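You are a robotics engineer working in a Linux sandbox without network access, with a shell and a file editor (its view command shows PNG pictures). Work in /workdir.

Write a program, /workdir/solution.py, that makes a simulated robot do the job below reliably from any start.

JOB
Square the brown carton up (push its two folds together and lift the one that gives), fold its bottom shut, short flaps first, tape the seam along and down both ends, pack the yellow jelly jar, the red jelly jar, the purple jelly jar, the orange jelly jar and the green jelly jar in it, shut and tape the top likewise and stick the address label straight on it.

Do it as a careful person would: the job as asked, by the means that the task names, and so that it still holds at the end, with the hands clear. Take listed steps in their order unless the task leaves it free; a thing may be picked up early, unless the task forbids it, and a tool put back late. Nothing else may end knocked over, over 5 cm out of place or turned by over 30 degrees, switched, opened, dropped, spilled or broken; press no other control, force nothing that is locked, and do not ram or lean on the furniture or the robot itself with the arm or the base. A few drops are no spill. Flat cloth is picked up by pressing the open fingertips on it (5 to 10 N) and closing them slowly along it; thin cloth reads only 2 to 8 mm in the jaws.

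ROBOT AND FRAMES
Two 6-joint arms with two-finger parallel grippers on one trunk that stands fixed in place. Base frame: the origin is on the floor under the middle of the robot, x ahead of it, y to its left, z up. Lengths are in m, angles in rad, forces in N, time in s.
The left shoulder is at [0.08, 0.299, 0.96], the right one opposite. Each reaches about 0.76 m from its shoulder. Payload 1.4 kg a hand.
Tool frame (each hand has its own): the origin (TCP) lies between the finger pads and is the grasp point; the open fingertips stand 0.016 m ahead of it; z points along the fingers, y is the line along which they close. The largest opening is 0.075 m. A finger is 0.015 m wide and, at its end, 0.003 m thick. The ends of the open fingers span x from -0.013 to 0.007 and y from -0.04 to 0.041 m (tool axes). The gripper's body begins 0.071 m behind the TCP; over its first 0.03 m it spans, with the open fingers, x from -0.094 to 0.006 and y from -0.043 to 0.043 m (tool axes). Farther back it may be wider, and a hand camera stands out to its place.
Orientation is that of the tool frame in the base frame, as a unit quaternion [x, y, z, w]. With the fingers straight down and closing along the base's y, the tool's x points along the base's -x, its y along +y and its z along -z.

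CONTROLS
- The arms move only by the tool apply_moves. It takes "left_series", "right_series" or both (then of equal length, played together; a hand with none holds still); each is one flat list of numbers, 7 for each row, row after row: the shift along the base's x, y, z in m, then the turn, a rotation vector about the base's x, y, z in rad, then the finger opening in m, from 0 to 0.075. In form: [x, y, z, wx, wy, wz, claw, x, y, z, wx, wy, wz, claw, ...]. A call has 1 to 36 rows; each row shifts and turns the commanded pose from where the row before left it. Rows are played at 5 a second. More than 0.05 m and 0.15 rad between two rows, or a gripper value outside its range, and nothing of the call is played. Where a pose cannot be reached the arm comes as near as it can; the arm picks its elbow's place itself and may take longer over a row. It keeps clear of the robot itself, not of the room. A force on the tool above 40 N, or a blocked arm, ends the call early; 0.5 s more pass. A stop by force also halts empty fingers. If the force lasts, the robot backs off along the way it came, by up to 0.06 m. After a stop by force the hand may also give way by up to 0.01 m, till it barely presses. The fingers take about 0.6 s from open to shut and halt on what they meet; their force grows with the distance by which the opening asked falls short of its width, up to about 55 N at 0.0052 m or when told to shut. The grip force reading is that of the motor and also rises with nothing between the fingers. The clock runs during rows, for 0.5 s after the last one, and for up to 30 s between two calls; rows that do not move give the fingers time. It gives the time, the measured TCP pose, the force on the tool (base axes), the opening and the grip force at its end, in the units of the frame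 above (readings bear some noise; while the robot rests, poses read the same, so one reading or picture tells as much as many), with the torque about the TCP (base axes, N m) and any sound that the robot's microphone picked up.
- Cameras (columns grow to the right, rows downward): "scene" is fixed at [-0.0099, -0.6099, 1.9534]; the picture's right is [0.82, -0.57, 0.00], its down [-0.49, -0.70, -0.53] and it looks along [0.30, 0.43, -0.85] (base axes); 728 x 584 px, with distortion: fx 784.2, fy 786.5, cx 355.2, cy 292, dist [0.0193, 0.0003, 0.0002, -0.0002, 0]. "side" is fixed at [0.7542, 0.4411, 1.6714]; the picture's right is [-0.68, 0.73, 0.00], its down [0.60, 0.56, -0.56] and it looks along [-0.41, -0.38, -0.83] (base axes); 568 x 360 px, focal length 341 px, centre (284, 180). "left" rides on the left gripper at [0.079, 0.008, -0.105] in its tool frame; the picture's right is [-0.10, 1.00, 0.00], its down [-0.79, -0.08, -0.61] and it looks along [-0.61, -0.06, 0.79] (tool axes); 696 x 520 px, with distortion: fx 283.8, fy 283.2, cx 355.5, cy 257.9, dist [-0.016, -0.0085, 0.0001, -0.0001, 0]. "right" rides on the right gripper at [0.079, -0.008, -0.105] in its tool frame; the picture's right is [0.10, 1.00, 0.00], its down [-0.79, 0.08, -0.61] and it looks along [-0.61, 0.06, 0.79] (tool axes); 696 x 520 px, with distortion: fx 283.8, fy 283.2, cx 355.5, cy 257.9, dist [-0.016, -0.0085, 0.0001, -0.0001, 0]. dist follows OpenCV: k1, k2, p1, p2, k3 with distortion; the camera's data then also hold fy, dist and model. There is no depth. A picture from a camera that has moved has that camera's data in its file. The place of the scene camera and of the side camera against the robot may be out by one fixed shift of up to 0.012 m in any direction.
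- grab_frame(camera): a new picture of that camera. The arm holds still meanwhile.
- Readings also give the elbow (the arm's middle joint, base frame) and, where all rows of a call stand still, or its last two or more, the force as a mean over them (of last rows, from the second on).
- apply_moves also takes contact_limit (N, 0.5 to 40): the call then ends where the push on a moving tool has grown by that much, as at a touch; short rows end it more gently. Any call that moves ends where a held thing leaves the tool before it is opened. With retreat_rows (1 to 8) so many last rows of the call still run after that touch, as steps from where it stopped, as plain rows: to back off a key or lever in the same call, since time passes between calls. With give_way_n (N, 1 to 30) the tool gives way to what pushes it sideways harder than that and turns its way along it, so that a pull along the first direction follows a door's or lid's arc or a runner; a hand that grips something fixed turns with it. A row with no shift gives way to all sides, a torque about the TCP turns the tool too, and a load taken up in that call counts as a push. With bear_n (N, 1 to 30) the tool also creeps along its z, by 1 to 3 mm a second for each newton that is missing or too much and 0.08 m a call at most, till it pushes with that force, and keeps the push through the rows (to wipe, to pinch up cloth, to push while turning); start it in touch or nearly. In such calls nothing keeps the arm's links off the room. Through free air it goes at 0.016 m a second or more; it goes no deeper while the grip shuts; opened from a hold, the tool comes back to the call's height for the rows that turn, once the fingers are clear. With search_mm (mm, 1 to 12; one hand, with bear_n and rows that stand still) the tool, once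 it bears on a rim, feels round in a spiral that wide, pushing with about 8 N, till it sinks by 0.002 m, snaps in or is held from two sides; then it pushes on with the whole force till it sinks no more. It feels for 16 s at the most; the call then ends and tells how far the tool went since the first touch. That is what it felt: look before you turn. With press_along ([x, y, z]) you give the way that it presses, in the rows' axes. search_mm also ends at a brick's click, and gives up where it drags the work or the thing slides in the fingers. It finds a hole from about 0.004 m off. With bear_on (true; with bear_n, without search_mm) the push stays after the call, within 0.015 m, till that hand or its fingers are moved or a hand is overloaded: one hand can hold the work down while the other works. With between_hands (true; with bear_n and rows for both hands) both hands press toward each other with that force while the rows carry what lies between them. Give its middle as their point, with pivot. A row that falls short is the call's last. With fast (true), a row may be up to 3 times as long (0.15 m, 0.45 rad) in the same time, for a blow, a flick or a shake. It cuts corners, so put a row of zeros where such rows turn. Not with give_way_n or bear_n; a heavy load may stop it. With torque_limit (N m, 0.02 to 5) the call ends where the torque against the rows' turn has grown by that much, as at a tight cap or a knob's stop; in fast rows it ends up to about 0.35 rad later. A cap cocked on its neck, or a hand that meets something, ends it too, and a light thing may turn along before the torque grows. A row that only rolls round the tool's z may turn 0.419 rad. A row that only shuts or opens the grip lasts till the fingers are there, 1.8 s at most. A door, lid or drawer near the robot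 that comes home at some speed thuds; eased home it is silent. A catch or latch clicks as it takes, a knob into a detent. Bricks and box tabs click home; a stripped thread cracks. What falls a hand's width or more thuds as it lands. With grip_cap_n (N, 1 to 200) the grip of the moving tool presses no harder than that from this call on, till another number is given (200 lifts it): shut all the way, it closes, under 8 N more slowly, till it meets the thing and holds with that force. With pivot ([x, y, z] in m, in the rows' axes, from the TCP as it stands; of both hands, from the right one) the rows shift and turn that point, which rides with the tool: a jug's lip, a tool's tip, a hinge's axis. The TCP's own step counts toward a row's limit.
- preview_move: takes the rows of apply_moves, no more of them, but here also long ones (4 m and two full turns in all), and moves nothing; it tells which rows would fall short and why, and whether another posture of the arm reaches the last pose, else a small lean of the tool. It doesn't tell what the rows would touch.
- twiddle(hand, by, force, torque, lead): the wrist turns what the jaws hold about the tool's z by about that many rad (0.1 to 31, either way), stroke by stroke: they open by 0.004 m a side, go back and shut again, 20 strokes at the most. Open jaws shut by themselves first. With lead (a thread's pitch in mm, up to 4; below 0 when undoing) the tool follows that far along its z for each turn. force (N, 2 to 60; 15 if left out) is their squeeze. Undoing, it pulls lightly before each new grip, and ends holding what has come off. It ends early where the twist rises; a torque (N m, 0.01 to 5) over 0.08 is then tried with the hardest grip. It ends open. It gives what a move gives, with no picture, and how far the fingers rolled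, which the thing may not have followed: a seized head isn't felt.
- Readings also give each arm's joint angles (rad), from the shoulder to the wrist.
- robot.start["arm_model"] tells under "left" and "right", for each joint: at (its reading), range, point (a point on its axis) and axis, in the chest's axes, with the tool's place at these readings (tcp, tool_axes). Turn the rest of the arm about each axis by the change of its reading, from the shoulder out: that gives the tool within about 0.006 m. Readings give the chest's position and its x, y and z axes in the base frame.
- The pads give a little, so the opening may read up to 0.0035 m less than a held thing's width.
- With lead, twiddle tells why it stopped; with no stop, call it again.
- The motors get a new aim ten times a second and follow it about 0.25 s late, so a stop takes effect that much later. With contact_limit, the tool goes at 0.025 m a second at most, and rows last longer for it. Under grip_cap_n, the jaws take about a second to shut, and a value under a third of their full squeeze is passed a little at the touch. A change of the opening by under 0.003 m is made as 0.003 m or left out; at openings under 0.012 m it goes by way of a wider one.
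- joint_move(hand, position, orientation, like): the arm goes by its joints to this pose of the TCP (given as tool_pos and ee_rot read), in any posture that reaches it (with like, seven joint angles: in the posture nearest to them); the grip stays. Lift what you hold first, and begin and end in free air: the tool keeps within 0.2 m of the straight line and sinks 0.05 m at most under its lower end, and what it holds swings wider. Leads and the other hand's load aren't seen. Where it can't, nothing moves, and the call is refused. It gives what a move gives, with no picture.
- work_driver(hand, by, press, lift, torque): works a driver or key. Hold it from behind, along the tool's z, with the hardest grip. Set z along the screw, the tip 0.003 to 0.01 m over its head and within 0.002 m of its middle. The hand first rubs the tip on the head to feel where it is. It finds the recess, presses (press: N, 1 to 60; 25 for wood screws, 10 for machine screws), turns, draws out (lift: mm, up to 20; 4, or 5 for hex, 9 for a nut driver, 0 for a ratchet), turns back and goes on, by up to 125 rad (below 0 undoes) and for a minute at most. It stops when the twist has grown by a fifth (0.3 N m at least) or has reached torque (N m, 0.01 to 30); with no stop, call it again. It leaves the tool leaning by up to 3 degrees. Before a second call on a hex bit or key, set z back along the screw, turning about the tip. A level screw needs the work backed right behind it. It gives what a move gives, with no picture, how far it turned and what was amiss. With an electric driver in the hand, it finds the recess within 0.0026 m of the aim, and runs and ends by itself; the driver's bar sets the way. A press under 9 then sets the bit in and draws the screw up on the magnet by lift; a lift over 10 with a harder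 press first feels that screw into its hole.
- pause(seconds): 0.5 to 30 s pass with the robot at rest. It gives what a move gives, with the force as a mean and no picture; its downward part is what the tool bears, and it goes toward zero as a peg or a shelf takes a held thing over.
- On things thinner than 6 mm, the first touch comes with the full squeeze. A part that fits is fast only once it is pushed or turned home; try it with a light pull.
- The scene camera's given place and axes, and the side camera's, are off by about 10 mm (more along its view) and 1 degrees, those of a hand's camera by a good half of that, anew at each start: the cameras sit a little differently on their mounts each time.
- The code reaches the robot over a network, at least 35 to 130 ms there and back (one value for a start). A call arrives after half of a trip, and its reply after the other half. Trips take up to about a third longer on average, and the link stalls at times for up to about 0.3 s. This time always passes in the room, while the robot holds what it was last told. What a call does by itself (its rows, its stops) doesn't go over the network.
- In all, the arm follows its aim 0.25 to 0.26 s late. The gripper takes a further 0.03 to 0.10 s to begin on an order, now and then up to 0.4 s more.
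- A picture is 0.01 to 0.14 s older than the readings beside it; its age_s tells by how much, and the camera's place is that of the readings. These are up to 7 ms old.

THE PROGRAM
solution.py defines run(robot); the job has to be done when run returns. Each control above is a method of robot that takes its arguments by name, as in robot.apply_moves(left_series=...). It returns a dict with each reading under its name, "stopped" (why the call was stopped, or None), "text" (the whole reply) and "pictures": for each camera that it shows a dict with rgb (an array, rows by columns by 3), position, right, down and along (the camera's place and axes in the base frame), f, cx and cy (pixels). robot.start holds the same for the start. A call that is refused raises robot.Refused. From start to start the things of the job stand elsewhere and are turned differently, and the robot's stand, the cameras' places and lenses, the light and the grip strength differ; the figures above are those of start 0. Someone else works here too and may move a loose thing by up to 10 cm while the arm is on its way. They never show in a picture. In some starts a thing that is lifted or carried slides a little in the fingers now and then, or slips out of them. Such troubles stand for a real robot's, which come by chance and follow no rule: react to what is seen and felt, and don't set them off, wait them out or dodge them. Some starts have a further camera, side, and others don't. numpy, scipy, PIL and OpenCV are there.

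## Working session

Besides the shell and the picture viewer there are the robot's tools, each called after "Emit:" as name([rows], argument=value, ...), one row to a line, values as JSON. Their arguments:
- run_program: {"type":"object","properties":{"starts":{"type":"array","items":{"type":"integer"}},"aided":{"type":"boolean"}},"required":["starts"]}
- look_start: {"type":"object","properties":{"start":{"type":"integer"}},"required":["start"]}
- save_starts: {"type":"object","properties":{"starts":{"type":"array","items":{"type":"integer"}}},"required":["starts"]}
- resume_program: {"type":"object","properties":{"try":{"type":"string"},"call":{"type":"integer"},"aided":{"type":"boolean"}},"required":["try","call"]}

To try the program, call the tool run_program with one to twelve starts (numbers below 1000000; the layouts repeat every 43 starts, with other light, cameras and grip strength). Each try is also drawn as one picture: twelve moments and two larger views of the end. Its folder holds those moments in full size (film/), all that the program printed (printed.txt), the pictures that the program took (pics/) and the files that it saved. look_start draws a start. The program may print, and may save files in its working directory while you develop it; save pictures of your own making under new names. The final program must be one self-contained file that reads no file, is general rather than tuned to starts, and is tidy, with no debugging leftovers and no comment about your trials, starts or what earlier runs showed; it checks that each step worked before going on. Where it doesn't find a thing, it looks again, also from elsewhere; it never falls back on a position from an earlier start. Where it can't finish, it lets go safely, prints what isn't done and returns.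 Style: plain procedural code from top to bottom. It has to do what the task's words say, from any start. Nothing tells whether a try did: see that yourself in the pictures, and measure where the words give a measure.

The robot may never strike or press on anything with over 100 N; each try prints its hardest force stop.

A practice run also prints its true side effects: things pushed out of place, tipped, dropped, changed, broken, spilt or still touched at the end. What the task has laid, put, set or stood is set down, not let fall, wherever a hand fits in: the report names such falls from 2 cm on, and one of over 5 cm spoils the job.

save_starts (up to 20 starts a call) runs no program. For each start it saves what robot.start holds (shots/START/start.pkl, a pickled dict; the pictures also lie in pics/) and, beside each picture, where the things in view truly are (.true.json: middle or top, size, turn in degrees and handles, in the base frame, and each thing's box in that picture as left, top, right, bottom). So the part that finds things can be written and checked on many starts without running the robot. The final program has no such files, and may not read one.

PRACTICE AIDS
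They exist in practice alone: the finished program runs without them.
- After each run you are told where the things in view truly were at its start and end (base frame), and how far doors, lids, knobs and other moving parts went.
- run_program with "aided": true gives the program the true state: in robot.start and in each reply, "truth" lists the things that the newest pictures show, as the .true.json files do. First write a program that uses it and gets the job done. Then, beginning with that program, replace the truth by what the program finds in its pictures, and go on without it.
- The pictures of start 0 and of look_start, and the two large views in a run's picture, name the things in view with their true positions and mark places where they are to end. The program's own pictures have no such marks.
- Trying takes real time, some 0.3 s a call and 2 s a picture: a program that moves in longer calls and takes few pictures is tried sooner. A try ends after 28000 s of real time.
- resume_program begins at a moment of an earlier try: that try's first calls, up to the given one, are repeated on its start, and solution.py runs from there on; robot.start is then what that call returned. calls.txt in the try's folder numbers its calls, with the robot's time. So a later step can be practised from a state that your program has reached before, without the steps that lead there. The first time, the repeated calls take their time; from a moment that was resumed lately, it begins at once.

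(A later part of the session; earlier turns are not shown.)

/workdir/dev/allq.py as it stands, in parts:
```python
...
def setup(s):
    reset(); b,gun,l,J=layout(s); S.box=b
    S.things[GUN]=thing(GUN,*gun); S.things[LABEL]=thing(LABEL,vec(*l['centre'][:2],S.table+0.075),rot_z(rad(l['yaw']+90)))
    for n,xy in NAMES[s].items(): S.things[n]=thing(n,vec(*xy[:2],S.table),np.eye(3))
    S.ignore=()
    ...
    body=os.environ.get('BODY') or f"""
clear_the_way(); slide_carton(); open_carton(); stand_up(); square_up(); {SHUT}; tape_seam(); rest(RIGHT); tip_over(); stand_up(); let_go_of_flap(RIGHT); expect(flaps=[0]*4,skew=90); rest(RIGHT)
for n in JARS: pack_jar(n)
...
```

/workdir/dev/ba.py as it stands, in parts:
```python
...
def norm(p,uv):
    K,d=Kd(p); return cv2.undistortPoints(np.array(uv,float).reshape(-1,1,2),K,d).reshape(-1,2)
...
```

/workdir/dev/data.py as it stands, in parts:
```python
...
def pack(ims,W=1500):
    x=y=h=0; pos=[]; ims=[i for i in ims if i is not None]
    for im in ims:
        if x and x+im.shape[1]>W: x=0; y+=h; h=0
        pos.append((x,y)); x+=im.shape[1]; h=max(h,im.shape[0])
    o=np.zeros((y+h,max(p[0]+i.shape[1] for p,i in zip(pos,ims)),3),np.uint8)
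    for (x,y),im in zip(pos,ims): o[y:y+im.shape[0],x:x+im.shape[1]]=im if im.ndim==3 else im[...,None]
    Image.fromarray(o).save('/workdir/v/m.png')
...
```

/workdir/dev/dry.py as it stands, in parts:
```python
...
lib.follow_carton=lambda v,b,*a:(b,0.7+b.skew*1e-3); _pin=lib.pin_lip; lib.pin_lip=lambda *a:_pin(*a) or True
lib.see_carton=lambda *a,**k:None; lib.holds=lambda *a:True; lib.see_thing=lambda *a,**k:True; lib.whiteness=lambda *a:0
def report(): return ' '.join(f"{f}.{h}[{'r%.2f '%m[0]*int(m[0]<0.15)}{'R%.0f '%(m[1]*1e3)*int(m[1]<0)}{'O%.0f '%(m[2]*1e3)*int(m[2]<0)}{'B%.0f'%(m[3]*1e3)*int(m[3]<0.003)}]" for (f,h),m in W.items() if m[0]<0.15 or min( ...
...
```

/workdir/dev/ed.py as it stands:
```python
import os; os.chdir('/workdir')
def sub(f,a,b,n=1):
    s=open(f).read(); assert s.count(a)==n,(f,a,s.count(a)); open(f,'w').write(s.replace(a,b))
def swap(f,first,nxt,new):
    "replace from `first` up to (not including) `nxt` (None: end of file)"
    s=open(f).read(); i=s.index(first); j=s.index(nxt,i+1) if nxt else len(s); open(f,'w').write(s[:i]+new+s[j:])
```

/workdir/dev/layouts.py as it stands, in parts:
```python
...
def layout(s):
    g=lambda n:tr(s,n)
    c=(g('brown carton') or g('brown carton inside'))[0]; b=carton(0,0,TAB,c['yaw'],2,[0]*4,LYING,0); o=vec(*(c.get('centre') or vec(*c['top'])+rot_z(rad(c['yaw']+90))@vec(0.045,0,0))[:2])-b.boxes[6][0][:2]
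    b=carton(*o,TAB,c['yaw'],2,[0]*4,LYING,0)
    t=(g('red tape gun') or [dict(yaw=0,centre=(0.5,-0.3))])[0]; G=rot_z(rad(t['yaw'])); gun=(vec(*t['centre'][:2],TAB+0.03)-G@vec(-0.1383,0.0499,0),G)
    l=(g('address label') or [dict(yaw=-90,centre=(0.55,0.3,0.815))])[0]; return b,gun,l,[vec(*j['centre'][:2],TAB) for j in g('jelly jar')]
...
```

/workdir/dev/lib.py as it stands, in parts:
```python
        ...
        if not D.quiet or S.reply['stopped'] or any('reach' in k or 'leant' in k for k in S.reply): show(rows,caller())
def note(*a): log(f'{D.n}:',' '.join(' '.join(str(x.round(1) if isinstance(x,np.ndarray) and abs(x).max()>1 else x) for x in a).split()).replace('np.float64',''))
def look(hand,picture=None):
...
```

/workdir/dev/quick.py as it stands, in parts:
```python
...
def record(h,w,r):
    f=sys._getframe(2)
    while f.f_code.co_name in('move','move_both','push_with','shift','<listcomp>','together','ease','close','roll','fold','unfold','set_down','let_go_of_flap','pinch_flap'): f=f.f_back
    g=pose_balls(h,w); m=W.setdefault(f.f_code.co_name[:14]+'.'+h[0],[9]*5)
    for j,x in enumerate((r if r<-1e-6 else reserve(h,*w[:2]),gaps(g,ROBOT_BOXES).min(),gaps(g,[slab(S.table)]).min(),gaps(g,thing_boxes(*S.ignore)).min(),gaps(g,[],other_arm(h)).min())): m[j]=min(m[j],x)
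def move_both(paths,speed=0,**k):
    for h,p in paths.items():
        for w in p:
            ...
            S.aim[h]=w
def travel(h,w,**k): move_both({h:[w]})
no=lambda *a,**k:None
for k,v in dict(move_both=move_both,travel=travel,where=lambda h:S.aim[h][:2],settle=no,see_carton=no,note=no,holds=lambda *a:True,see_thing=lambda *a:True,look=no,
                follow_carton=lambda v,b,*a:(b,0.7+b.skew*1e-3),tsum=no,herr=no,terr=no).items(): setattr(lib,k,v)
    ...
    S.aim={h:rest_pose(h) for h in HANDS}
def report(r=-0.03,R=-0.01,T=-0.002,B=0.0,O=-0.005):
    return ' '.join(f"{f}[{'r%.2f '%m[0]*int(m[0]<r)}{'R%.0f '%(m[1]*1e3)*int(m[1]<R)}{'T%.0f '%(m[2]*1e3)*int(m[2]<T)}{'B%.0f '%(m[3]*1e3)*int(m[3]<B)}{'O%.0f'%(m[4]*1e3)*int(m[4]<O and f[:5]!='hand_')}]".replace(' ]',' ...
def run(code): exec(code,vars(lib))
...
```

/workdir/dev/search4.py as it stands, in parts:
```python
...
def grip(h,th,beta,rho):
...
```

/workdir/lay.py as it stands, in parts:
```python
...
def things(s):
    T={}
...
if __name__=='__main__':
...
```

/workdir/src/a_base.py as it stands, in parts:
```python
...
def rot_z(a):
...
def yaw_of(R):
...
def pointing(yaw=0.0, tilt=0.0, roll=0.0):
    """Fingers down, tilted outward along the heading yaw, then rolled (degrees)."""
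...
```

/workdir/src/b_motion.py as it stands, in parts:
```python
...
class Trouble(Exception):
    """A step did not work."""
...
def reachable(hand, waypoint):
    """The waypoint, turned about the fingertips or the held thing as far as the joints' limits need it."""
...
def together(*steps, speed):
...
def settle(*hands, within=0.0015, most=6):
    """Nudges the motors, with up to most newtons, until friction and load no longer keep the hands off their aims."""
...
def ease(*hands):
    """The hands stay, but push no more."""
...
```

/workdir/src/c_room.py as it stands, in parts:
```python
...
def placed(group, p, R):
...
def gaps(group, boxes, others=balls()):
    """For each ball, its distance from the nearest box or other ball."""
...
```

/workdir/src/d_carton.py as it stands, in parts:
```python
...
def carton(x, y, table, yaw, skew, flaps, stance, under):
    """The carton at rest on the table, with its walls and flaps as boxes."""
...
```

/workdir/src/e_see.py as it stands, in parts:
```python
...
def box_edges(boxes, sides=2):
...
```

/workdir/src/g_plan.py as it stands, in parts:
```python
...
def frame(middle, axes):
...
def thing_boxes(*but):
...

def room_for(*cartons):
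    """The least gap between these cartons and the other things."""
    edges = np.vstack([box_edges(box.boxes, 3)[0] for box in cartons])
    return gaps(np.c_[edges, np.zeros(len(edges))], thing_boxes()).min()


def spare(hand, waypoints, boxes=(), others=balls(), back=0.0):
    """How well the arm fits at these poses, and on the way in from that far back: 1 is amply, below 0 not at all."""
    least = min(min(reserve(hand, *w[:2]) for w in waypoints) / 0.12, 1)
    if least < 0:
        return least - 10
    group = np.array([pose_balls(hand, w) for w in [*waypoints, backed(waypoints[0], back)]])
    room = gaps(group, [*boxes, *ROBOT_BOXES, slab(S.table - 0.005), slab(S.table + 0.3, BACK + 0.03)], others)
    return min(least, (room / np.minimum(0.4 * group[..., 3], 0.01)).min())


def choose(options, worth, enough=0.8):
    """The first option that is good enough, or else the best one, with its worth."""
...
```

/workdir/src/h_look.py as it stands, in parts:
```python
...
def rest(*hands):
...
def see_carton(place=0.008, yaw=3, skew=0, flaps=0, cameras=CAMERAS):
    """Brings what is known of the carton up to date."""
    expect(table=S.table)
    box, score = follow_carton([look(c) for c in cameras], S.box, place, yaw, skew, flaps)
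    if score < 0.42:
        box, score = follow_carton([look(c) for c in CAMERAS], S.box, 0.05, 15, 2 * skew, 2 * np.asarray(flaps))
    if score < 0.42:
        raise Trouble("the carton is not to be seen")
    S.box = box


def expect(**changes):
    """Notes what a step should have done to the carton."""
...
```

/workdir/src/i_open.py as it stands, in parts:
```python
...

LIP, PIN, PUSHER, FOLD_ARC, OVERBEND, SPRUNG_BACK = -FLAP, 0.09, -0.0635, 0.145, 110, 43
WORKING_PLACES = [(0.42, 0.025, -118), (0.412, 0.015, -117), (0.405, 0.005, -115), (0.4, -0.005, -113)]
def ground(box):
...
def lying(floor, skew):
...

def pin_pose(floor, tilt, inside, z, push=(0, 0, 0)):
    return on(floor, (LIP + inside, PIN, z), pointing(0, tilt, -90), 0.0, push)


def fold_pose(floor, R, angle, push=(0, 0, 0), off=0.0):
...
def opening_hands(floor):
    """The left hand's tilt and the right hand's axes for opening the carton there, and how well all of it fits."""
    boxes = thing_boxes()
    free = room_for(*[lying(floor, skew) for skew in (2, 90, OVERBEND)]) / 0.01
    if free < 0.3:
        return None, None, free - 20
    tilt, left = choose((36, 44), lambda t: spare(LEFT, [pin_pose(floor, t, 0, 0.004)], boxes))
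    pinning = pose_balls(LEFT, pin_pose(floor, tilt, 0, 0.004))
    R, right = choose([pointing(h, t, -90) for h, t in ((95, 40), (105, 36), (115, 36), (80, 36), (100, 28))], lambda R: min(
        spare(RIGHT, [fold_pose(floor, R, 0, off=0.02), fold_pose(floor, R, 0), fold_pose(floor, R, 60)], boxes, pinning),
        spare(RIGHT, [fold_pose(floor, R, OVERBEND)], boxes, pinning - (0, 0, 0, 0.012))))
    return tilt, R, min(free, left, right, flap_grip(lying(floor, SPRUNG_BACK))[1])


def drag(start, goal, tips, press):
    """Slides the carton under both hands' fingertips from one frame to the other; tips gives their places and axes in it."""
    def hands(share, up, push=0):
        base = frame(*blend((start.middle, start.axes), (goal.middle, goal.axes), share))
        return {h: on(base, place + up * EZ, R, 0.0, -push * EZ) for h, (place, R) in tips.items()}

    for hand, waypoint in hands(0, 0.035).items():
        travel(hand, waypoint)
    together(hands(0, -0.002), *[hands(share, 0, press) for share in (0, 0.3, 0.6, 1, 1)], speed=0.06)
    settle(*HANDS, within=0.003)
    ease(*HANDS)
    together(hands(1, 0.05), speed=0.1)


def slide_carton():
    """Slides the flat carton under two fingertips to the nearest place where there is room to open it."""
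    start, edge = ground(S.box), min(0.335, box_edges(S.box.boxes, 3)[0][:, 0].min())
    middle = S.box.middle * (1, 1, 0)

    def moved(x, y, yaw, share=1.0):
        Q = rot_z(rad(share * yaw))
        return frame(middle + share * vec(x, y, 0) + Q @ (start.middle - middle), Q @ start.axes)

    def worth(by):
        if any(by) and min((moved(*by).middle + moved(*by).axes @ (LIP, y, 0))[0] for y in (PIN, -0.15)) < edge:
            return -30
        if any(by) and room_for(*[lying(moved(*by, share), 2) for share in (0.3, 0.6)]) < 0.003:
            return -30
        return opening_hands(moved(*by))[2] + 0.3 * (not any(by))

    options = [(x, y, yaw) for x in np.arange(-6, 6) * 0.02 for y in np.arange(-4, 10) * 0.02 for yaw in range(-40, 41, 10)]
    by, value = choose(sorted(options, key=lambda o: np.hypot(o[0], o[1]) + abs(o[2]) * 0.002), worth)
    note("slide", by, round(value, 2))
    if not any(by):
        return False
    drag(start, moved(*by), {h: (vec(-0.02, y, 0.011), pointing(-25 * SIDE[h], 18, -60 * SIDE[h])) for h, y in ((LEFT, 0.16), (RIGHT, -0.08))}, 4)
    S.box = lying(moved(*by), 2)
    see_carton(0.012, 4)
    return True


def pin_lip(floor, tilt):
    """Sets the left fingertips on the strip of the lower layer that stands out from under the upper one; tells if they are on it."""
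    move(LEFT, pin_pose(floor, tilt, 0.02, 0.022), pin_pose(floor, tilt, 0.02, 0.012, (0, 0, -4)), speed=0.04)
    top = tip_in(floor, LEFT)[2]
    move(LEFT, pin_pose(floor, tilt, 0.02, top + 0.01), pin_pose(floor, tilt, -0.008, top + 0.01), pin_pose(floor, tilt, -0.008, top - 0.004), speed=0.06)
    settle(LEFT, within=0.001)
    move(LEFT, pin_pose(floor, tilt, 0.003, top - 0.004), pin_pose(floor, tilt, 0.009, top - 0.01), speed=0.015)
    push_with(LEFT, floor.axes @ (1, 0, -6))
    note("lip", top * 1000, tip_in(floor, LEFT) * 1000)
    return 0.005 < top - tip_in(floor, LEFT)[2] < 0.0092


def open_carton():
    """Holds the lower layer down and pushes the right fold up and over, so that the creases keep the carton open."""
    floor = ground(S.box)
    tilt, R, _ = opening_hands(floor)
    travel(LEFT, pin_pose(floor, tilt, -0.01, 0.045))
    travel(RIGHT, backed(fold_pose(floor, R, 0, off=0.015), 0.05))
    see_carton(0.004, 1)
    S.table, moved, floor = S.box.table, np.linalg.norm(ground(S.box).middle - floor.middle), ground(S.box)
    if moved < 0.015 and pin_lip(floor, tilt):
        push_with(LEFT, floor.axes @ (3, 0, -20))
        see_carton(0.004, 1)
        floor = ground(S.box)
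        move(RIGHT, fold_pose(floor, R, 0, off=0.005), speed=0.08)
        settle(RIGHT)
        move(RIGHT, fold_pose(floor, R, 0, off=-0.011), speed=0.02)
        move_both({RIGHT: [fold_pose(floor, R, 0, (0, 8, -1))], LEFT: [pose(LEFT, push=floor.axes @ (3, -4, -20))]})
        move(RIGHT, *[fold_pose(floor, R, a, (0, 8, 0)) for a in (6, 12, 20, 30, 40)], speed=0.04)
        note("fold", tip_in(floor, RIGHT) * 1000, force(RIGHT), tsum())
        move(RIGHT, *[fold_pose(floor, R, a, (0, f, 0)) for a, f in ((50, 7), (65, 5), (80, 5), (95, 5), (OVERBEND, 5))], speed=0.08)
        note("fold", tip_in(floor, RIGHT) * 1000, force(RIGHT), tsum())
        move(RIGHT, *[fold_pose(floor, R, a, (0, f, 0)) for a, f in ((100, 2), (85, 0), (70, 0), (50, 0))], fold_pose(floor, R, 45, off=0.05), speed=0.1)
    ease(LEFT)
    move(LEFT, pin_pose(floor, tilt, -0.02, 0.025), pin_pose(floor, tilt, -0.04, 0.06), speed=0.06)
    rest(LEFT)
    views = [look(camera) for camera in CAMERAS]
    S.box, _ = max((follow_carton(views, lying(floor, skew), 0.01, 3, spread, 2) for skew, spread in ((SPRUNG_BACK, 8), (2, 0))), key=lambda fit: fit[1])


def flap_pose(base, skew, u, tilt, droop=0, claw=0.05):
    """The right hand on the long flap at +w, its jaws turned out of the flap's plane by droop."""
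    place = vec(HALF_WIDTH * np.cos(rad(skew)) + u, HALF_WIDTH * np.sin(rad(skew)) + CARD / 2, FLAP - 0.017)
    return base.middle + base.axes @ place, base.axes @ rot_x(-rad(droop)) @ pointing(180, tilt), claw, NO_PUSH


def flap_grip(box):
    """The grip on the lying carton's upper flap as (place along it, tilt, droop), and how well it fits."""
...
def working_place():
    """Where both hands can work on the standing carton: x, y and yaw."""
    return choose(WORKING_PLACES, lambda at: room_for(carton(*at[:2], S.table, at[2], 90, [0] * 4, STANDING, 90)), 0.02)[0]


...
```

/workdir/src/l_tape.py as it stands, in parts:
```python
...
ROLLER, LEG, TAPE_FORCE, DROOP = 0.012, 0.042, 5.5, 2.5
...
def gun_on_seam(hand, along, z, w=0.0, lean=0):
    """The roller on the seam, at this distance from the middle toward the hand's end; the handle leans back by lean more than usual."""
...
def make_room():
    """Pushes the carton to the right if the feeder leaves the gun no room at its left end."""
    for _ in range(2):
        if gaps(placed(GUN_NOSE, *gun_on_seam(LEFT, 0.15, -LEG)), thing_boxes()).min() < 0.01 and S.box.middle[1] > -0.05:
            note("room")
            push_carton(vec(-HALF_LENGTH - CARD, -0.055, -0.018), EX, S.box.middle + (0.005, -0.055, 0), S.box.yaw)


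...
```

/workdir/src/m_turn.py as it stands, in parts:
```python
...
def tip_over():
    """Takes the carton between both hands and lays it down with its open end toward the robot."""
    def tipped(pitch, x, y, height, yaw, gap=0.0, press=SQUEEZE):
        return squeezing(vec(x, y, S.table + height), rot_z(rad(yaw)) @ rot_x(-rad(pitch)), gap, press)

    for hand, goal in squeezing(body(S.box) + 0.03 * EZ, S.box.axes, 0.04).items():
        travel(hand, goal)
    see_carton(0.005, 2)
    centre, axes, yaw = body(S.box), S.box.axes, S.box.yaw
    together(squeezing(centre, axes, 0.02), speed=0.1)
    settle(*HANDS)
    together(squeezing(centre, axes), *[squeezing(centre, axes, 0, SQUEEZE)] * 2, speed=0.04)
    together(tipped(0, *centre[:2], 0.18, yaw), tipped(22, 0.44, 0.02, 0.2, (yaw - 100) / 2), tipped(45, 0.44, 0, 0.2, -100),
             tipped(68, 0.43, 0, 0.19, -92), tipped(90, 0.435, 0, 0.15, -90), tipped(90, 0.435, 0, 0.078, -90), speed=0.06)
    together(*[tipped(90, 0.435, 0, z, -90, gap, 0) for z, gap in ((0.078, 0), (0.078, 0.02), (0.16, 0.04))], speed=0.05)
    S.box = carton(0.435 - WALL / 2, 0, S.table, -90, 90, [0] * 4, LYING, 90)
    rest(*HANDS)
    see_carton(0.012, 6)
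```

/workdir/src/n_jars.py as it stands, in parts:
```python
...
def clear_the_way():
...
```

View /workdir/v/m.png

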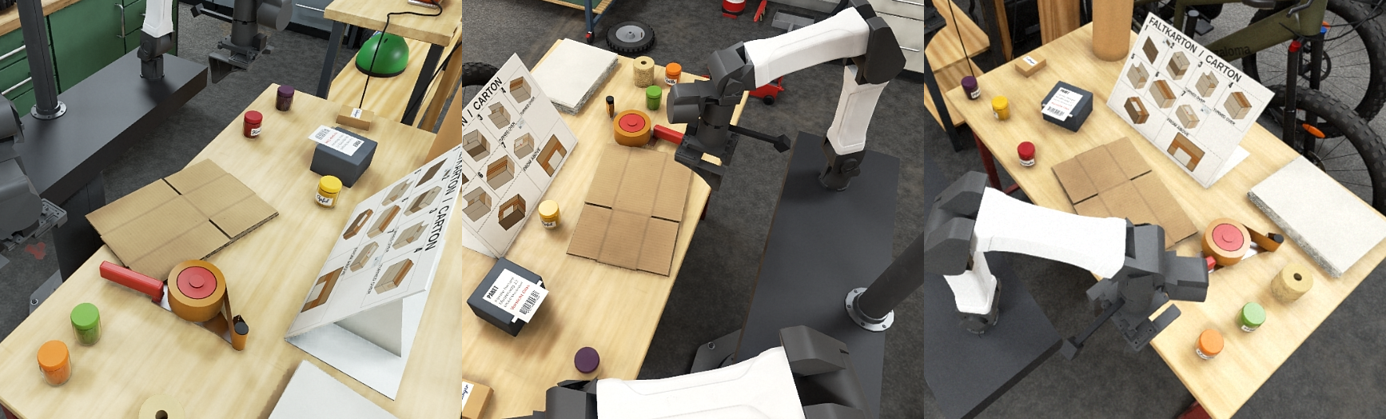

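```bash
cd /workdir && python3 - <<'E'
import sys; sys.path.insert(0,'dev')
from ed import *
O='src/i_open.py'
swap(O,'def drag(','def pin_lip','''def slide_carton():
    """Slides the flat carton under two fingertips toward the nearest place where there is room to open it; tells if it had to."""
    def moved(x, y, yaw, share=1.0):
        Q = rot_z(rad(share * yaw))
        return frame(middle + share * vec(x, y, 0) + Q @ (start.middle - middle), Q @ start.axes)

    def worth(by):
        floor = moved(*by)
        overhang = max(TABLE_EDGE - slack - (floor.middle + floor.axes @ (LIP, y, 0))[0] for y, slack in ((PIN, 0), (-0.15, 0.04)))
        if overhang > 0.01 * (not any(by)) or room_for(*[lying(moved(*by, share), 2) for share in (0.3, 0.6)]) < room:
            return -30
        return opening_hands(floor)[2] + 0.3 * (not any(by))

    def hands(share, up, push=0):
        return {h: on(moved(*by, share), (-0.02, y, 0.011 + up), pointing(-25 * SIDE[h], 18, -60 * SIDE[h]), 0.0, -push * EZ)
                for h, y in ((LEFT, 0.16), (RIGHT, -0.08))}

    start, middle, room = ground(S.box), S.box.middle * (1, 1, 0), min(0.003, room_for(S.box) - 0.001)
    options = [(x, y, yaw) for x in np.arange(-6, 7) * 0.02 for y in np.arange(-5, 10) * 0.02 for yaw in range(-40, 41, 10)]
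    by, value = choose(sorted(options, key=lambda o: np.hypot(o[0], o[1]) + abs(o[2]) * 0.002), worth)
    note("slide", by, round(value, 2))
    if not any(by):
        return False
    for hand, waypoint in hands(0, 0.035).items():
        travel(hand, waypoint)
    if see_carton(0.006, 2) < 0.02:
        together(hands(0, -0.002), *[hands(share, 0, 4) for share in (0, 0.3, 0.6, 1, 1)], speed=0.06)
        settle(*HANDS, within=0.003)
        ease(*HANDS)
        together(hands(1, 0.05), speed=0.1)
        S.box = lying(moved(*by), 2)
        see_carton(0.012, 4)
    return True


''')
sub(O,'LIP, PIN, PUSHER,','TABLE_EDGE = 0.335\nLIP, PIN, PUSHER,')
sub(O,'''    tilt, R, _ = opening_hands(floor)
''','''    tilt, R, fit = opening_hands(floor)
    if fit < -2:
        raise Trouble("there is no room to open the carton")
''')
sub(O,'''    see_carton(0.004, 1)
    S.table, moved, floor = S.box.table, np.linalg.norm(ground(S.box).middle - floor.middle), ground(S.box)
''','''    moved = see_carton(0.004, 1)
    S.table, floor = S.box.table, ground(S.box)
''')
H='src/h_look.py'
sub(H,'''    """Brings what is known of the carton up to date."""''','''    """Brings what is known of the carton up to date; tells how far it is from where it was thought to be."""''')
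sub(H,'''    S.box = box


def expect''','''    old, S.box = S.box, box
    return np.linalg.norm(box.middle - old.middle) + 0.1 * abs(rad(box.yaw - old.yaw))


def expect''')
M='src/m_turn.py'
swap(M,'    together(tipped(0, *centre','    rest(*HANDS)','''    x, y = 0.435, choose((0, -0.015, -0.03), lambda side: min(
        spare(h, [w], thing_boxes()) for h, w in tipped(90, 0.435, side, 0.078, -90, 0.02).items()), 0.3)[0]
    together(tipped(0, *centre[:2], 0.18, yaw), tipped(22, 0.44, 0.02, 0.2, (yaw - 100) / 2), tipped(45, 0.44, y / 2, 0.2, -100),
             tipped(68, 0.43, y, 0.19, -92), tipped(90, x, y, 0.15, -90), tipped(90, x, y, 0.078, -90), speed=0.06)
    together(*[tipped(90, x, y, z, -90, gap, 0) for z, gap in ((0.078, 0), (0.078, 0.02), (0.16, 0.04))], speed=0.05)
    S.box = carton(x - WALL / 2, y, S.table, -90, 90, [0] * 4, LYING, 90)
''')
sub('dev/quick.py','see_carton=no','see_carton=lambda *a:0')
sub('dev/dry.py','lib.see_carton=lambda *a,**k:None','lib.see_carton=lambda *a,**k:0')
sub('dev/allq.py','slide_carton(); open_carton()','slide_carton() and slide_carton() and slide_carton(); open_carton()')
sub('dev/quick.py','def report(r=-0.03','def report(r=-0.04')
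sub('dev/quick.py',"def travel(h,w,**k): move_both({h:[w]})","def travel(h,w,**k): move_both({h:[lib.reachable(h,w) if S.grip[h] and S.grip[h].name in JARS else w]})")
sub('dev/quick.py',"'pinch_flap')","'pinch_flap','travel')")
E
cd dev; (timeout 550 python3 allq.py $(seq 0 21) > /tmp/a1.txt & timeout 550 python3 allq.py $(seq 22 42) > /tmp/a2.txt; wait); cat /tmp/a1.txt /tmp/a2.txt | sed -E 's/ +/ /g; s/\[ /[/g; s/park [a-z]+ [a-z]+ [0-9]+ \[[^]]*\] [-0-9.]+;?//g; s/ [0-9]s$//; s/ 1(.0)?([; ]|$)/\2/g; s/(pack_jar|take_jar|carry_jar)\..\[r-0...[^]]*\]//g' | tr -s ' ' | grep -vE '^[0-9]+ *$'
```

```text
1 slide [0. 0.04 -30. ] approach.l[r-0.08] 13s
3 room 
4 slide [0.02 0.04 -20. ] 0.88 approach.r[r-0.12] 
5 slide [0.04 0.1 0. ] approach.r[r-0.06] approach.l[r-0.06] 
6 approach.r[r-0.06] 
7 slide [0. 0.06 -20. ] approach.r[r-0.07] 11s
8 room 
9 slide [0. -0.02 0. ]; room approach.l[r-0.04] stand_up.r[r-0.11] tip_over.l[B-11]
10 slide [0. 0.04 0. ] approach.r[r-0.08] 
11 slide [0. 0.12 0. ] 0.85 open_carton.r[r-0.05] 12s
12 slide [0.02 0.02 -10. ] 0.92 
13 room; room approach.r[r-0.08] stand_up.r[r-0.09]
14 slide [0. 0. -20.] 0.85 
15 slide [0.02 0.08 0. ] 0.95 
16 slide [-0.02 0.02 -20. ] 0.95 approach.r[r-0.06] approach.l[r-0.13] take_label.l[r-0.07 B-9]
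17 slide [0.02 0. 0. ] approach.r[r-0.08] 
18 approach.l[r-0.10] 
19 slide [0.02 0. -10. ] 0.9; room; room stand_up.r[r-0.08] tip_over.l[B-4]
20 room approach.r[r-0.08] 
21 slide [0. 0.02 -20. ] 0.83; place 0.41 0.02 -117; place 0.41 0.02 -117; room; room approach.r[r-0.05] stand_up.r[r-0.13] tip_over.r[r-0.05] take_label.l[r-0.05 B-8]
22 slide [-0.02 0.02 0. ] 
23 slide [0.06 -0.06 10. ] -4.43; slide [0. 0. 0.] -4.13 FAIL Trouble('there is no room to open the carton')open_carton slide_carton.l[O-30] slide_carton.r[O-51] 30s
24 slide [0.02 0. 20. ] approach.l[r-0.08] approach.r[r-0.09] 
25 approach.l[r-0.09] approach.r[r-0.07] 
26 slide [0.02 0.02 0. ] 0.9 approach.l[r-0.05] 
27 slide [-0.04 0. -40. ] approach.l[r-0.06] 17s
28 slide [0.02 0. 0. ]; room; room approach.l[r-0.05] approach.r[r-0.05] 
29 slide [0. 0. -10.] 0.84; place 0.4 -0.0 -113; place 0.4 -0.0 -113; room approach.l[r-0.06] stand_up.r[r-0.12] fold_long_flap.r[r-0.04] hover.l[B-11] tip_over.r[r-0.15]
31 slide [0. 0.02 -30. ] 0.92 
32 slide [0.02 0.04 0. ] 
33 room approach.l[r-0.06] approach.r[r-0.06] 
34 slide [0.1 0.18 0. ] -23.09; slide [0.06 -0.08 0. ] slide_carton.l[B-18]
35 slide [0.06 0.06 -10. ] 0.91 approach.l[r-0.04] approach.r[r-0.06] stand_up.r[r-0.11] 10s
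36 slide [0.02 0.04 0. ] 0.93 approach.l[r-0.06] 
37 approach.l[r-0.12] approach.r[r-0.08] 
39 slide [-0.04 0. 0. ] 0.99 approach.l[r-0.07] approach.r[r-0.11] 
40 slide [-0.02 0.02 0. ] 
41 approach.r[r-0.07] 
42 slide [-0.02 0.12 -20. ] approach.l[r-0.08] approach.r[r-0.10] 27s
```

```bash
cd /workdir/dev; cat > t.py <<'E'
from allq import *
from data import pack
print(sorted(round(layout(s)[0].yaw) for s in range(43)))
for s in (23,):
    setup(s); run('clear_the_way()'); print(s,{n[:3]:tuple(t.p[:2].round(2).tolist()) for n,t in S.things.items()},round(yaw_of(S.things[GUN].R)),S.box.middle[:2],S.box.yaw)
    f=ground(S.box); mid=S.box.middle*(1,1,0)
    for yaw in (-70,-50,-30):
      for y in (-0.06,-0.02,0.02,0.06):
        o=[]
        for x in (-0.04,0,0.04,0.08):
            Q=rot_z(rad(yaw)); g=frame(mid+vec(x,y,0)+Q@(f.middle-mid),Q@f.axes); o.append(round(opening_hands(g)[2],1))
        print(yaw,y,*o,end=' | ')
    print()
ims=[np.array(Image.open(glob.glob(f'/workdir/shots/{s}/pics/*scene.png')[0])) for s in (23,)]; pack(ims)
E
python3 t.py
```

```text
[-118, -111, -109, -102, -101, -101, -99, -96, -96, -96, -92, -90, -90, -90, -90, -90, -90, -90, -90, -90, -90, -90, -90, -90, -90, -89, -85, -85, -81, -80, -78, -77, -74, -71, -70, -68, -67, -65, -65, -64, -62, -62, -60]
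23 {'tap': (0.63, -0.34), 'add': (0.59, 0.25), 'yel': (0.58, 0.44), 'red': (0.49, 0.37), 'pur': (0.47, 0.45), 'ora': (0.39, -0.54), 'gre': (0.46, -0.4)} -5 [0.383 0.069] -70.0
-70 -0.06 -8.6 -3.7 -3.6 -20.9 | -70 -0.02 -7.9 -3.7 -20.0 -22.0 | -70 0.02 -7.9 -10.0 -22.7 -23.0 | -70 0.06 -19.8 -20.7 -22.7 -23.1 | -50 -0.06 -6.5 -3.6 -0.3 -20.7 | -50 -0.02 -6.5 -3.6 -19.8 -21.7 | -50 0.02 -6.5 -21.9 -22.8 -22.2 | -50 0.06 -22.9 -23.0 -23.1 -22.7 | -30 -0.06 -3.2 0.3 -20.7 -21.0 | -30 -0.02 -20.1 -22.9 -23.0 -23.1 | -30 0.02 -19.7 -23.0 -23.0 -23.1 | -30 0.06 -4.2 -22.6 -22.5 -21.5 | 
```

```bash
cd /workdir && python3 - <<'E'
import sys; sys.path.insert(0,'dev')
from ed import *
O='src/i_open.py'
sub(O,'''        Q = rot_z(rad(share * yaw))
        return frame(middle + share * vec(x, y, 0)''','''        Q = rot_z(rad(share * share * yaw))
        return frame(middle + share * (2 - share) * vec(x, y, 0)''')
sub(O,'for share in (0.3, 0.6)]','for share in (0.2, 0.5, 0.8)]')
sub(O,'for share in (0, 0.3, 0.6, 1, 1)]','for share in (0, 0.2, 0.5, 0.8, 1, 1)]')
sub(O,'np.arange(-5, 10) * 0.02','np.arange(-6, 10) * 0.02')
sub(O,'    if not any(by):\n        return False','    if not any(by) or value < -10:\n        return False')
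E
cd dev; export BODY='clear_the_way(); slide_carton() and slide_carton() and slide_carton(); open_carton(); stand_up()'; (timeout 550 python3 allq.py $(seq 0 21) > /tmp/a1.txt & timeout 550 python3 allq.py $(seq 22 42) > /tmp/a2.txt; wait); cat /tmp/a1.txt /tmp/a2.txt | sed -E 's/ +/ /g; s/\[ /[/g; s/park [a-z]+ [a-z]+ [0-9]+ \[[^]]*\] [-0-9.]+;?//g; s/ [0-9]s$//; s/ 1(.0)?([; ]|$)/\2/g; s/(pack_jar|take_jar|carry_jar|approach)\..\[r-0...[^]]*\]//g; s/slide //g' | tr -s ' ' | grep -vE '^[0-9]+ *$' | tr '\n' '|'
```

```text
1 [0. 0.04 -30. ] 11s|4 [0.02 0.04 -20. ] 0.88|5 [0.02 0.08 10. ] 0.8|7 [0. 0.06 -20. ]|9 [0. -0.02 0. ]|10 [0. 0.04 0. ]|11 [0. 0.12 0. ] 0.85 open_carton.r[r-0.05] 11s|12 [0.02 0.02 -10. ] 0.92|13 stand_up.r[r-0.09]|14 [0. 0. -20.] 0.85|15 [0.02 0.08 0. ] 0.95|16 [-0.02 0.02 -20. ] 0.95|17 [0.02 0. 0. ]|19 [0.02 0. -10. ] 0.9 stand_up.r[r-0.08]|21 [0. 0.02 -20. ] 0.83; place 0.41 0.02 -117 stand_up.r[r-0.13]|22 [-0.02 0.02 0. ]|23 [0.06 -0.06 10. ] -4.43; [0. 0. 0.] -4.13 FAIL Trouble('there is no room to open the carton')open_carton slide_carton.l[O-30] slide_carton.r[O-51] 37s|24 [0.02 0. 20. ]|26 [0.02 0.02 0. ] 0.9|27 [0. 0.08 -20. ] 16s|28 [0.02 0. 0. ]|29 [0. 0. -10.] 0.84; place 0.4 -0.0 -113 stand_up.r[r-0.12]|31 [0. 0.02 -30. ] 0.92|32 [0.02 0.04 0. ]|34 [0. 0. 0.] -30 FAIL Trouble('there is no room to open the carton')open_carton|35 [0.06 0.06 -10. ] 0.91 stand_up.r[r-0.11]|36 [0.02 0.04 0. ] 0.93|39 [-0.04 0. 0. ] 0.99|40 [-0.02 0.02 0. ]|42 [-0.02 0.12 -20. ] 22s|
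```

```bash
cd /workdir/dev; cat > t.py <<'E'
from allq import *
from data import pack
k=600; P=lambda p:(int((0.55-p[1])*k),int((0.78-p[0])*k)); ims=[]
def rect(im,m,A,h,col): cv2.polylines(im,[cv2.convexHull(np.array([P(m+A@(c*h)) for c in CORNERS]))],True,col,1)
for s in (23,34):
    setup(s); run('clear_the_way()'); im=np.full((int(0.6*k),int(1.1*k),3),255,np.uint8)
    for b in S.box.boxes: rect(im,*b,(150,100,30))
    for b in thing_boxes(): rect(im,*b,(255,0,0))
    cv2.line(im,P((0.335,0.55)),P((0.335,-0.55)),(0,0,255)); ims.append(im)
    f=ground(S.box); mid=S.box.middle*(1,1,0); G=[]
    for yaw in range(-40,41,10):
      for y in np.arange(-6,10)*0.02:
        for x in np.arange(0,8)*0.02:
            Q=rot_z(rad(yaw)); g=frame(mid+vec(x,y,0)+Q@(f.middle-mid),Q@f.axes)
            if max(TABLE_EDGE - slack - (g.middle + g.axes @ (LIP, v, 0))[0] for v, slack in ((PIN, 0), (-0.15, 0.04)))<=0:
                v=opening_hands(g)[2]
                if v>0: G.append((round(x,2),round(y,2),yaw,round(v,1)))
    print(s,np.array(G).tolist())
pack(ims)
E
python3 t.py
```

```text
23 []
34 [[0.14, 0.12, -10.0, 0.0], [0.14, 0.08, 0.0, 0.4], [0.08, 0.08, 10.0, 0.7], [0.1, 0.08, 10.0, 1.0], [0.12, 0.08, 10.0, 1.0]]
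```

```bash
cd /workdir/dev; cat > t.py <<'E'
from allq import *
setup(23); run('clear_the_way()'); boxes=thing_boxes()
print({n[:3]:tuple(t.p[:2].round(2).tolist()) for n,t in S.things.items()})
f=ground(S.box); mid=S.box.middle*(1,1,0)
for x,y,yaw in ((0.02,-0.06,-20),(0.02,-0.08,-20),(0.04,-0.06,-20),(0.02,-0.04,-30),(0.0,-0.06,-30),(0.02,-0.08,-10),(0.04,-0.08,-30)):
    Q=rot_z(rad(yaw)); g=frame(mid+vec(x,y,0)+Q@(f.middle-mid),Q@f.axes)
    print((x,y,yaw),[round((g.middle + g.axes @ (LIP, v, 0))[0],3) for v in (PIN,-0.15)],round(room_for(*[lying(g,k) for k in (2,90,110)]),3),'L',why(LEFT,[pin_pose(g,36,0,0.004)],boxes),'R',why(RIGHT,[fold_pose(g,pointing(95,40,-90),0,off=0.02)],boxes),round(flap_grip(lying(g,43))[1],1))
E
python3 t.py | sed 's/np.float64//g'
```

```text
{'tap': (0.63, -0.34), 'add': (0.59, 0.25), 'yel': (0.58, 0.44), 'red': (0.49, 0.37), 'pur': (0.47, 0.45), 'ora': (0.39, -0.54), 'gre': (0.46, -0.4)}
(0.02, -0.06, -20) [(0.327), (0.327)] -0.021 L r0.81j2 T1#36 R r0.84j4 T4#36 B-19#12 1
(0.02, -0.08, -20) [(0.327), (0.327)] -0.009 L r0.90j2 T1#36 R r0.85j4 T4#36 B-16#43 1
(0.04, -0.06, -20) [(0.347), (0.347)] -0.023 L r0.85j2 T1#36 R r0.84j4 T4#36 B-19#12 1
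(0.02, -0.04, -30) [(0.338), (0.296)] -0.011 L r0.59j2 T1#36 R r0.69j2 T4#36 B7#16 1
(0.0, -0.06, -30) [(0.318), (0.276)] 0.003 L r0.62j2 T1#36 R r0.62j2 T4#36 R17#25 B-14#16 0.3
(0.02, -0.08, -10) [(0.319), (0.36)] 0.003 L r0.93j4 T1#36 R16#2 R r0.68j3 T4#36 B-17#43 1
(0.04, -0.08, -30) [(0.358), (0.316)] 0.001 L r0.79j2 T1#36 R r0.82j2 T4#36 B-19#14 1
```

View /workdir/v/m.png

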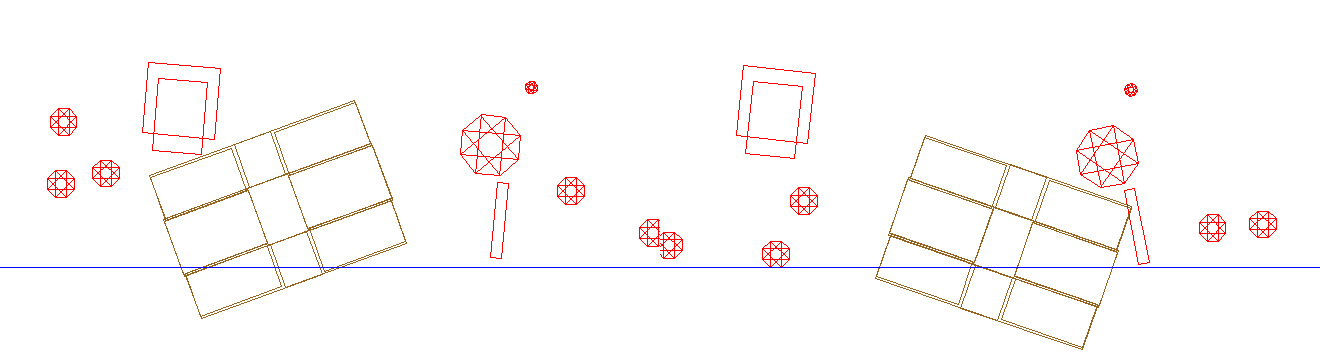

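```bash
cd /workdir && python3 - <<'E'
import sys; sys.path.insert(0,'dev')
from ed import *
O='src/i_open.py'
sub(O,'''    if free < 0.3:
        return None, None, free - 20
''','''    if free < -1.5:
        return None, None, free - 5
''')
swap(O,'def slide_carton','def pin_lip','''def way_to_room():
    """The flat carton's level frames on the way to the nearest place where there is room to open it; none if it lies there."""
    def moved(by):
        Q = rot_z(by[2] * rad(500))
        return frame(middle + by * (1, 1, 0) + Q @ (start.middle - middle), Q @ start.axes)

    def way(by):
        ways = [[moved(by * (s + early * s * (1 - s))) for s in (0.2, 0.4, 0.6, 0.8, 1)] for early in (0 * EZ, *CORNERS[1:-1])]
        return choose(ways, lambda floors: room_for(*[lying(floor, 2) for floor in floors]), enough)

    def worth(by):
        floor = moved(by)
        on_table = min((floor.middle + floor.axes @ (LIP, y, 0))[0] + slack - TABLE_EDGE for y, slack in ((PIN, 0), (-0.15, 0.04)))
        value = on_table / 0.01 + 0.8 + (not by.any())
        value = min(value, opening_hands(floor)[2] + 0.3 * (not by.any())) if value > -1.5 else value - 5
        tried.append((value, by))
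        return value - 20 * (value > -1.5 and way(by)[1] < enough)

    start, middle, enough, tried = ground(S.box), S.box.middle * (1, 1, 0), min(0.003, room_for(S.box) - 0.002), []
    options = [0.02 * vec(x, y, a) for x in range(-6, 7) for y in range(-6, 10) for a in range(-4, 5)]
    by, value = choose(sorted(options, key=np.linalg.norm), worth)
    if value < 0.5:
        finer = [near + 0.007 * d for _, near in sorted(tried, key=lambda t: -t[0])[:12] for d in (*CORNERS, *np.eye(3), *-np.eye(3))]
        by, value = choose([by, *finer], worth)
    note("slide", by * (1, 1, 500), round(value, 2))
    return [start, *way(by)[0]] if by.any() and value > -1.5 else []


def slide_carton(floors):
    """Slides the flat carton under a fingertip of each hand, unless it has been moved meanwhile."""
    def hands(floor, up, push=0):
        return {h: on(floor, (-0.02, y, 0.011 + up), pointing(-25 * SIDE[h], 18, -60 * SIDE[h]), 0.0, -push * EZ)
                for h, y in ((LEFT, 0.16), (RIGHT, -0.08))}

    for hand, waypoint in hands(floors[0], 0.035).items():
        travel(hand, waypoint)
    if see_carton(0.006, 2) < 0.02:
        together(hands(floors[0], -0.002), *[hands(floor, 0, 4) for floor in (*floors, floors[-1])], speed=0.06)
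        settle(*HANDS, within=0.003)
        ease(*HANDS)
        together(hands(floors[-1], 0.05), speed=0.1)
        S.box = lying(floors[-1], 2)
        see_carton(0.012, 4)


''')
sub(O,'if fit < -2:','if fit < -1.5:')
sub(O,'def flap_pose(','''def open_up():
    for _ in range(4):
        for _ in range(3):
            floors = way_to_room()
            if not floors:
                break
            slide_carton(floors)
        open_carton()
        if S.box.skew > 25:
            return
    raise Trouble("the carton does not open")


def flap_pose(''')
sub('dev/allq.py','slide_carton() and slide_carton() and slide_carton(); open_carton()','open_up()')
E
cd dev; export BODY='clear_the_way(); open_up(); stand_up()'; (timeout 550 python3 allq.py $(seq 0 21) > /tmp/a1.txt & timeout 550 python3 allq.py $(seq 22 42) > /tmp/a2.txt; wait); cat /tmp/a1.txt /tmp/a2.txt | sed -E 's/ +/ /g; s/\[ /[/g; s/park [a-z]+ [a-z]+ [0-9]+ \[[^]]*\] [-0-9.]+;?//g; s/ [0-9]s$//; s/ 1(.0)?([; ]|$)/\2/g; s/(pack_jar|take_jar|carry_jar|approach)\..\[r-0...[^]]*\]//g; s/slide //g' | tr -s ' ' | grep -vE '^[0-9]+ *$' | tr '\n' '|'
```

```text
1 [0. 0.04 -30. ] 13s|4 [0.02 0.04 -20. ] 0.88|5 [0.02 0.08 10. ] 0.8 26s|7 [0. 0.06 -20. ] 16s|9 [0. -0.02 0. ]|10 [0.02 0.02 -10. ]|11 [0. 0.08 -40. ] 0.88 stand_up.r[r-0.14] 35s|12 [0.02 0.02 -10. ] 0.83|13 stand_up.r[r-0.09]|14 [-0.02 0.02 10. ] 0.86|15 [0.02 0.06 -10. ] 13s|16 [-0.02 0.02 -20. ] 0.95|17 [0.02 0. 0. ]|19 [0.02 0. -10. ] 0.9 stand_up.r[r-0.08]|21 [0. 0.02 -20. ] 0.83; place 0.41 0.02 -117 stand_up.r[r-0.13]|22 [-0.02 0.02 0. ]|23 [0.03 -0.03 3.5 ] -0.24; [0.01 0.01 3.5 ] 0.18; [0. 0. 0.] 0.48 354s|24 [0.02 0. 20. ]|26 [0.02 0.02 0. ] 0.9|27 [0. 0.08 -20. ] 33s|28 [0.02 0. 0. ]|29 [0. 0. -10.] 0.84; place 0.4 -0.0 -113 stand_up.r[r-0.12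]|31 [0. 0.02 -30. ] 0.92 10s|32 [0.02 0.02 -10. ]|34 [0.08 0.08 10. ] 0.73 55s|35 [0.06 0.04 -20. ] stand_up.r[r-0.06] 15s|36 [0.02 0.04 0. ] 0.93|39 [-0.04 0. 0. ] 0.99|40 [-0.02 0. -10. ] 0.85|
```

```bash
cd /workdir && python3 - <<'E'
import sys; sys.path.insert(0,'dev')
from ed import *
O='src/i_open.py'
swap('src/g_plan.py','def room_for','def spare(','''def edge_balls(*cartons):
    edges = np.vstack([box_edges(box.boxes)[0] for box in cartons])
    return np.c_[edges, np.zeros(len(edges))]


def room_for(group):
    """The least gap between these balls and the things on the table."""
    near = [box for box in thing_boxes() if cdist([box[0]], group[:, :3]).min() < np.linalg.norm(box[2]) + 0.03]
    return gaps(group, near).min()


''')
sub(O,'def pin_pose(','''FLAT_SHAPE, OPENING_SHAPE = (edge_balls(*[lying(frame(0 * EZ, np.eye(3)), skew) for skew in skews]) for skews in ([2], [2, 90, OVERBEND]))


def pin_pose(''')
swap(O,'    boxes = thing_boxes()\n    free','    pinning =','''    boxes, free = thing_boxes(), room_for(placed(OPENING_SHAPE, floor.middle, floor.axes)) / 0.01
    if free < -0.8:
        return None, None, free - 5
    tilt, left = choose((36, 44), lambda t: spare(LEFT, [pin_pose(floor, t, 0, 0.004)], boxes))
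    if left < -0.8:
        return None, None, left - 5
''')
sub(O,'''    return tilt, R, min(free, left, right, flap_grip(lying(floor, SPRUNG_BACK))[1])''','''    return tilt, R, min(free, left, right, flap_grip(lying(floor, SPRUNG_BACK))[1] if right > -0.8 else right)''')
sub(O,'room_for(*[lying(floor, 2) for floor in floors])','room_for(np.vstack([placed(FLAT_SHAPE, f.middle, f.axes) for f in floors]))')
sub(O,'room_for(S.box) - 0.002','room_for(edge_balls(S.box)) - 0.002')
sub(O,'if value > -1.5 else value - 5','if value > -0.8 else value - 5')
sub(O,'(value > -1.5 and way','(value > -0.8 and way')
sub(O,'by.any() and value > -1.5','by.any() and value > -0.8')
sub(O,'if fit < -1.5:','if fit < -0.8:')
sub(O,'room_for(carton(*at[:2], S.table, at[2], 90, [0] * 4, STANDING, 90))','room_for(edge_balls(carton(*at[:2], S.table, at[2], 90, [0] * 4, STANDING, 90)))')
sub('src/l_tape.py','gaps(placed(GUN_NOSE, *gun_on_seam(LEFT, 0.15, -LEG)), thing_boxes()).min() < 0.01','room_for(placed(GUN_NOSE, *gun_on_seam(LEFT, 0.15, -LEG))) < 0.01')
sub('src/g_plan.py','np.linalg.norm(box[2]) + 0.03','np.linalg.norm(box[2]) + 0.05')
E
cd dev; export BODY='clear_the_way(); open_up(); stand_up()'; (timeout 550 python3 allq.py 23 11 > /tmp/a1.txt & timeout 550 python3 allq.py 34 42 41 27 > /tmp/a2.txt; wait); cat /tmp/a1.txt /tmp/a2.txt | sed -E 's/ +/ /g; s/\[ /[/g; s/park [a-z]+ [a-z]+ [0-9]+ \[[^]]*\] [-0-9.]+;?//g;  s/ 1(.0)?([; ]|$)/\2/g; s/(pack_jar|take_jar|carry_jar|approach)\..\[r-0...[^]]*\]//g; s/slide //g' | tr -s ' ' | grep -vE '^[0-9]+ *$' | tr '\n' '|'
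```

```text
23 [0.04 0. 13.5 ] -0.16; [0. 0. 0.] 0.14 open_carton.r[O-12] 59s|11 [0. 0.06 -40. ] stand_up.r[r-0.06] 12s|34 [0.1 0.08 10. ] 11s|42 [-0.02 0.12 -20. ] 34s|41 3s|27 [-0.04 0. -40. ] 13s|
```

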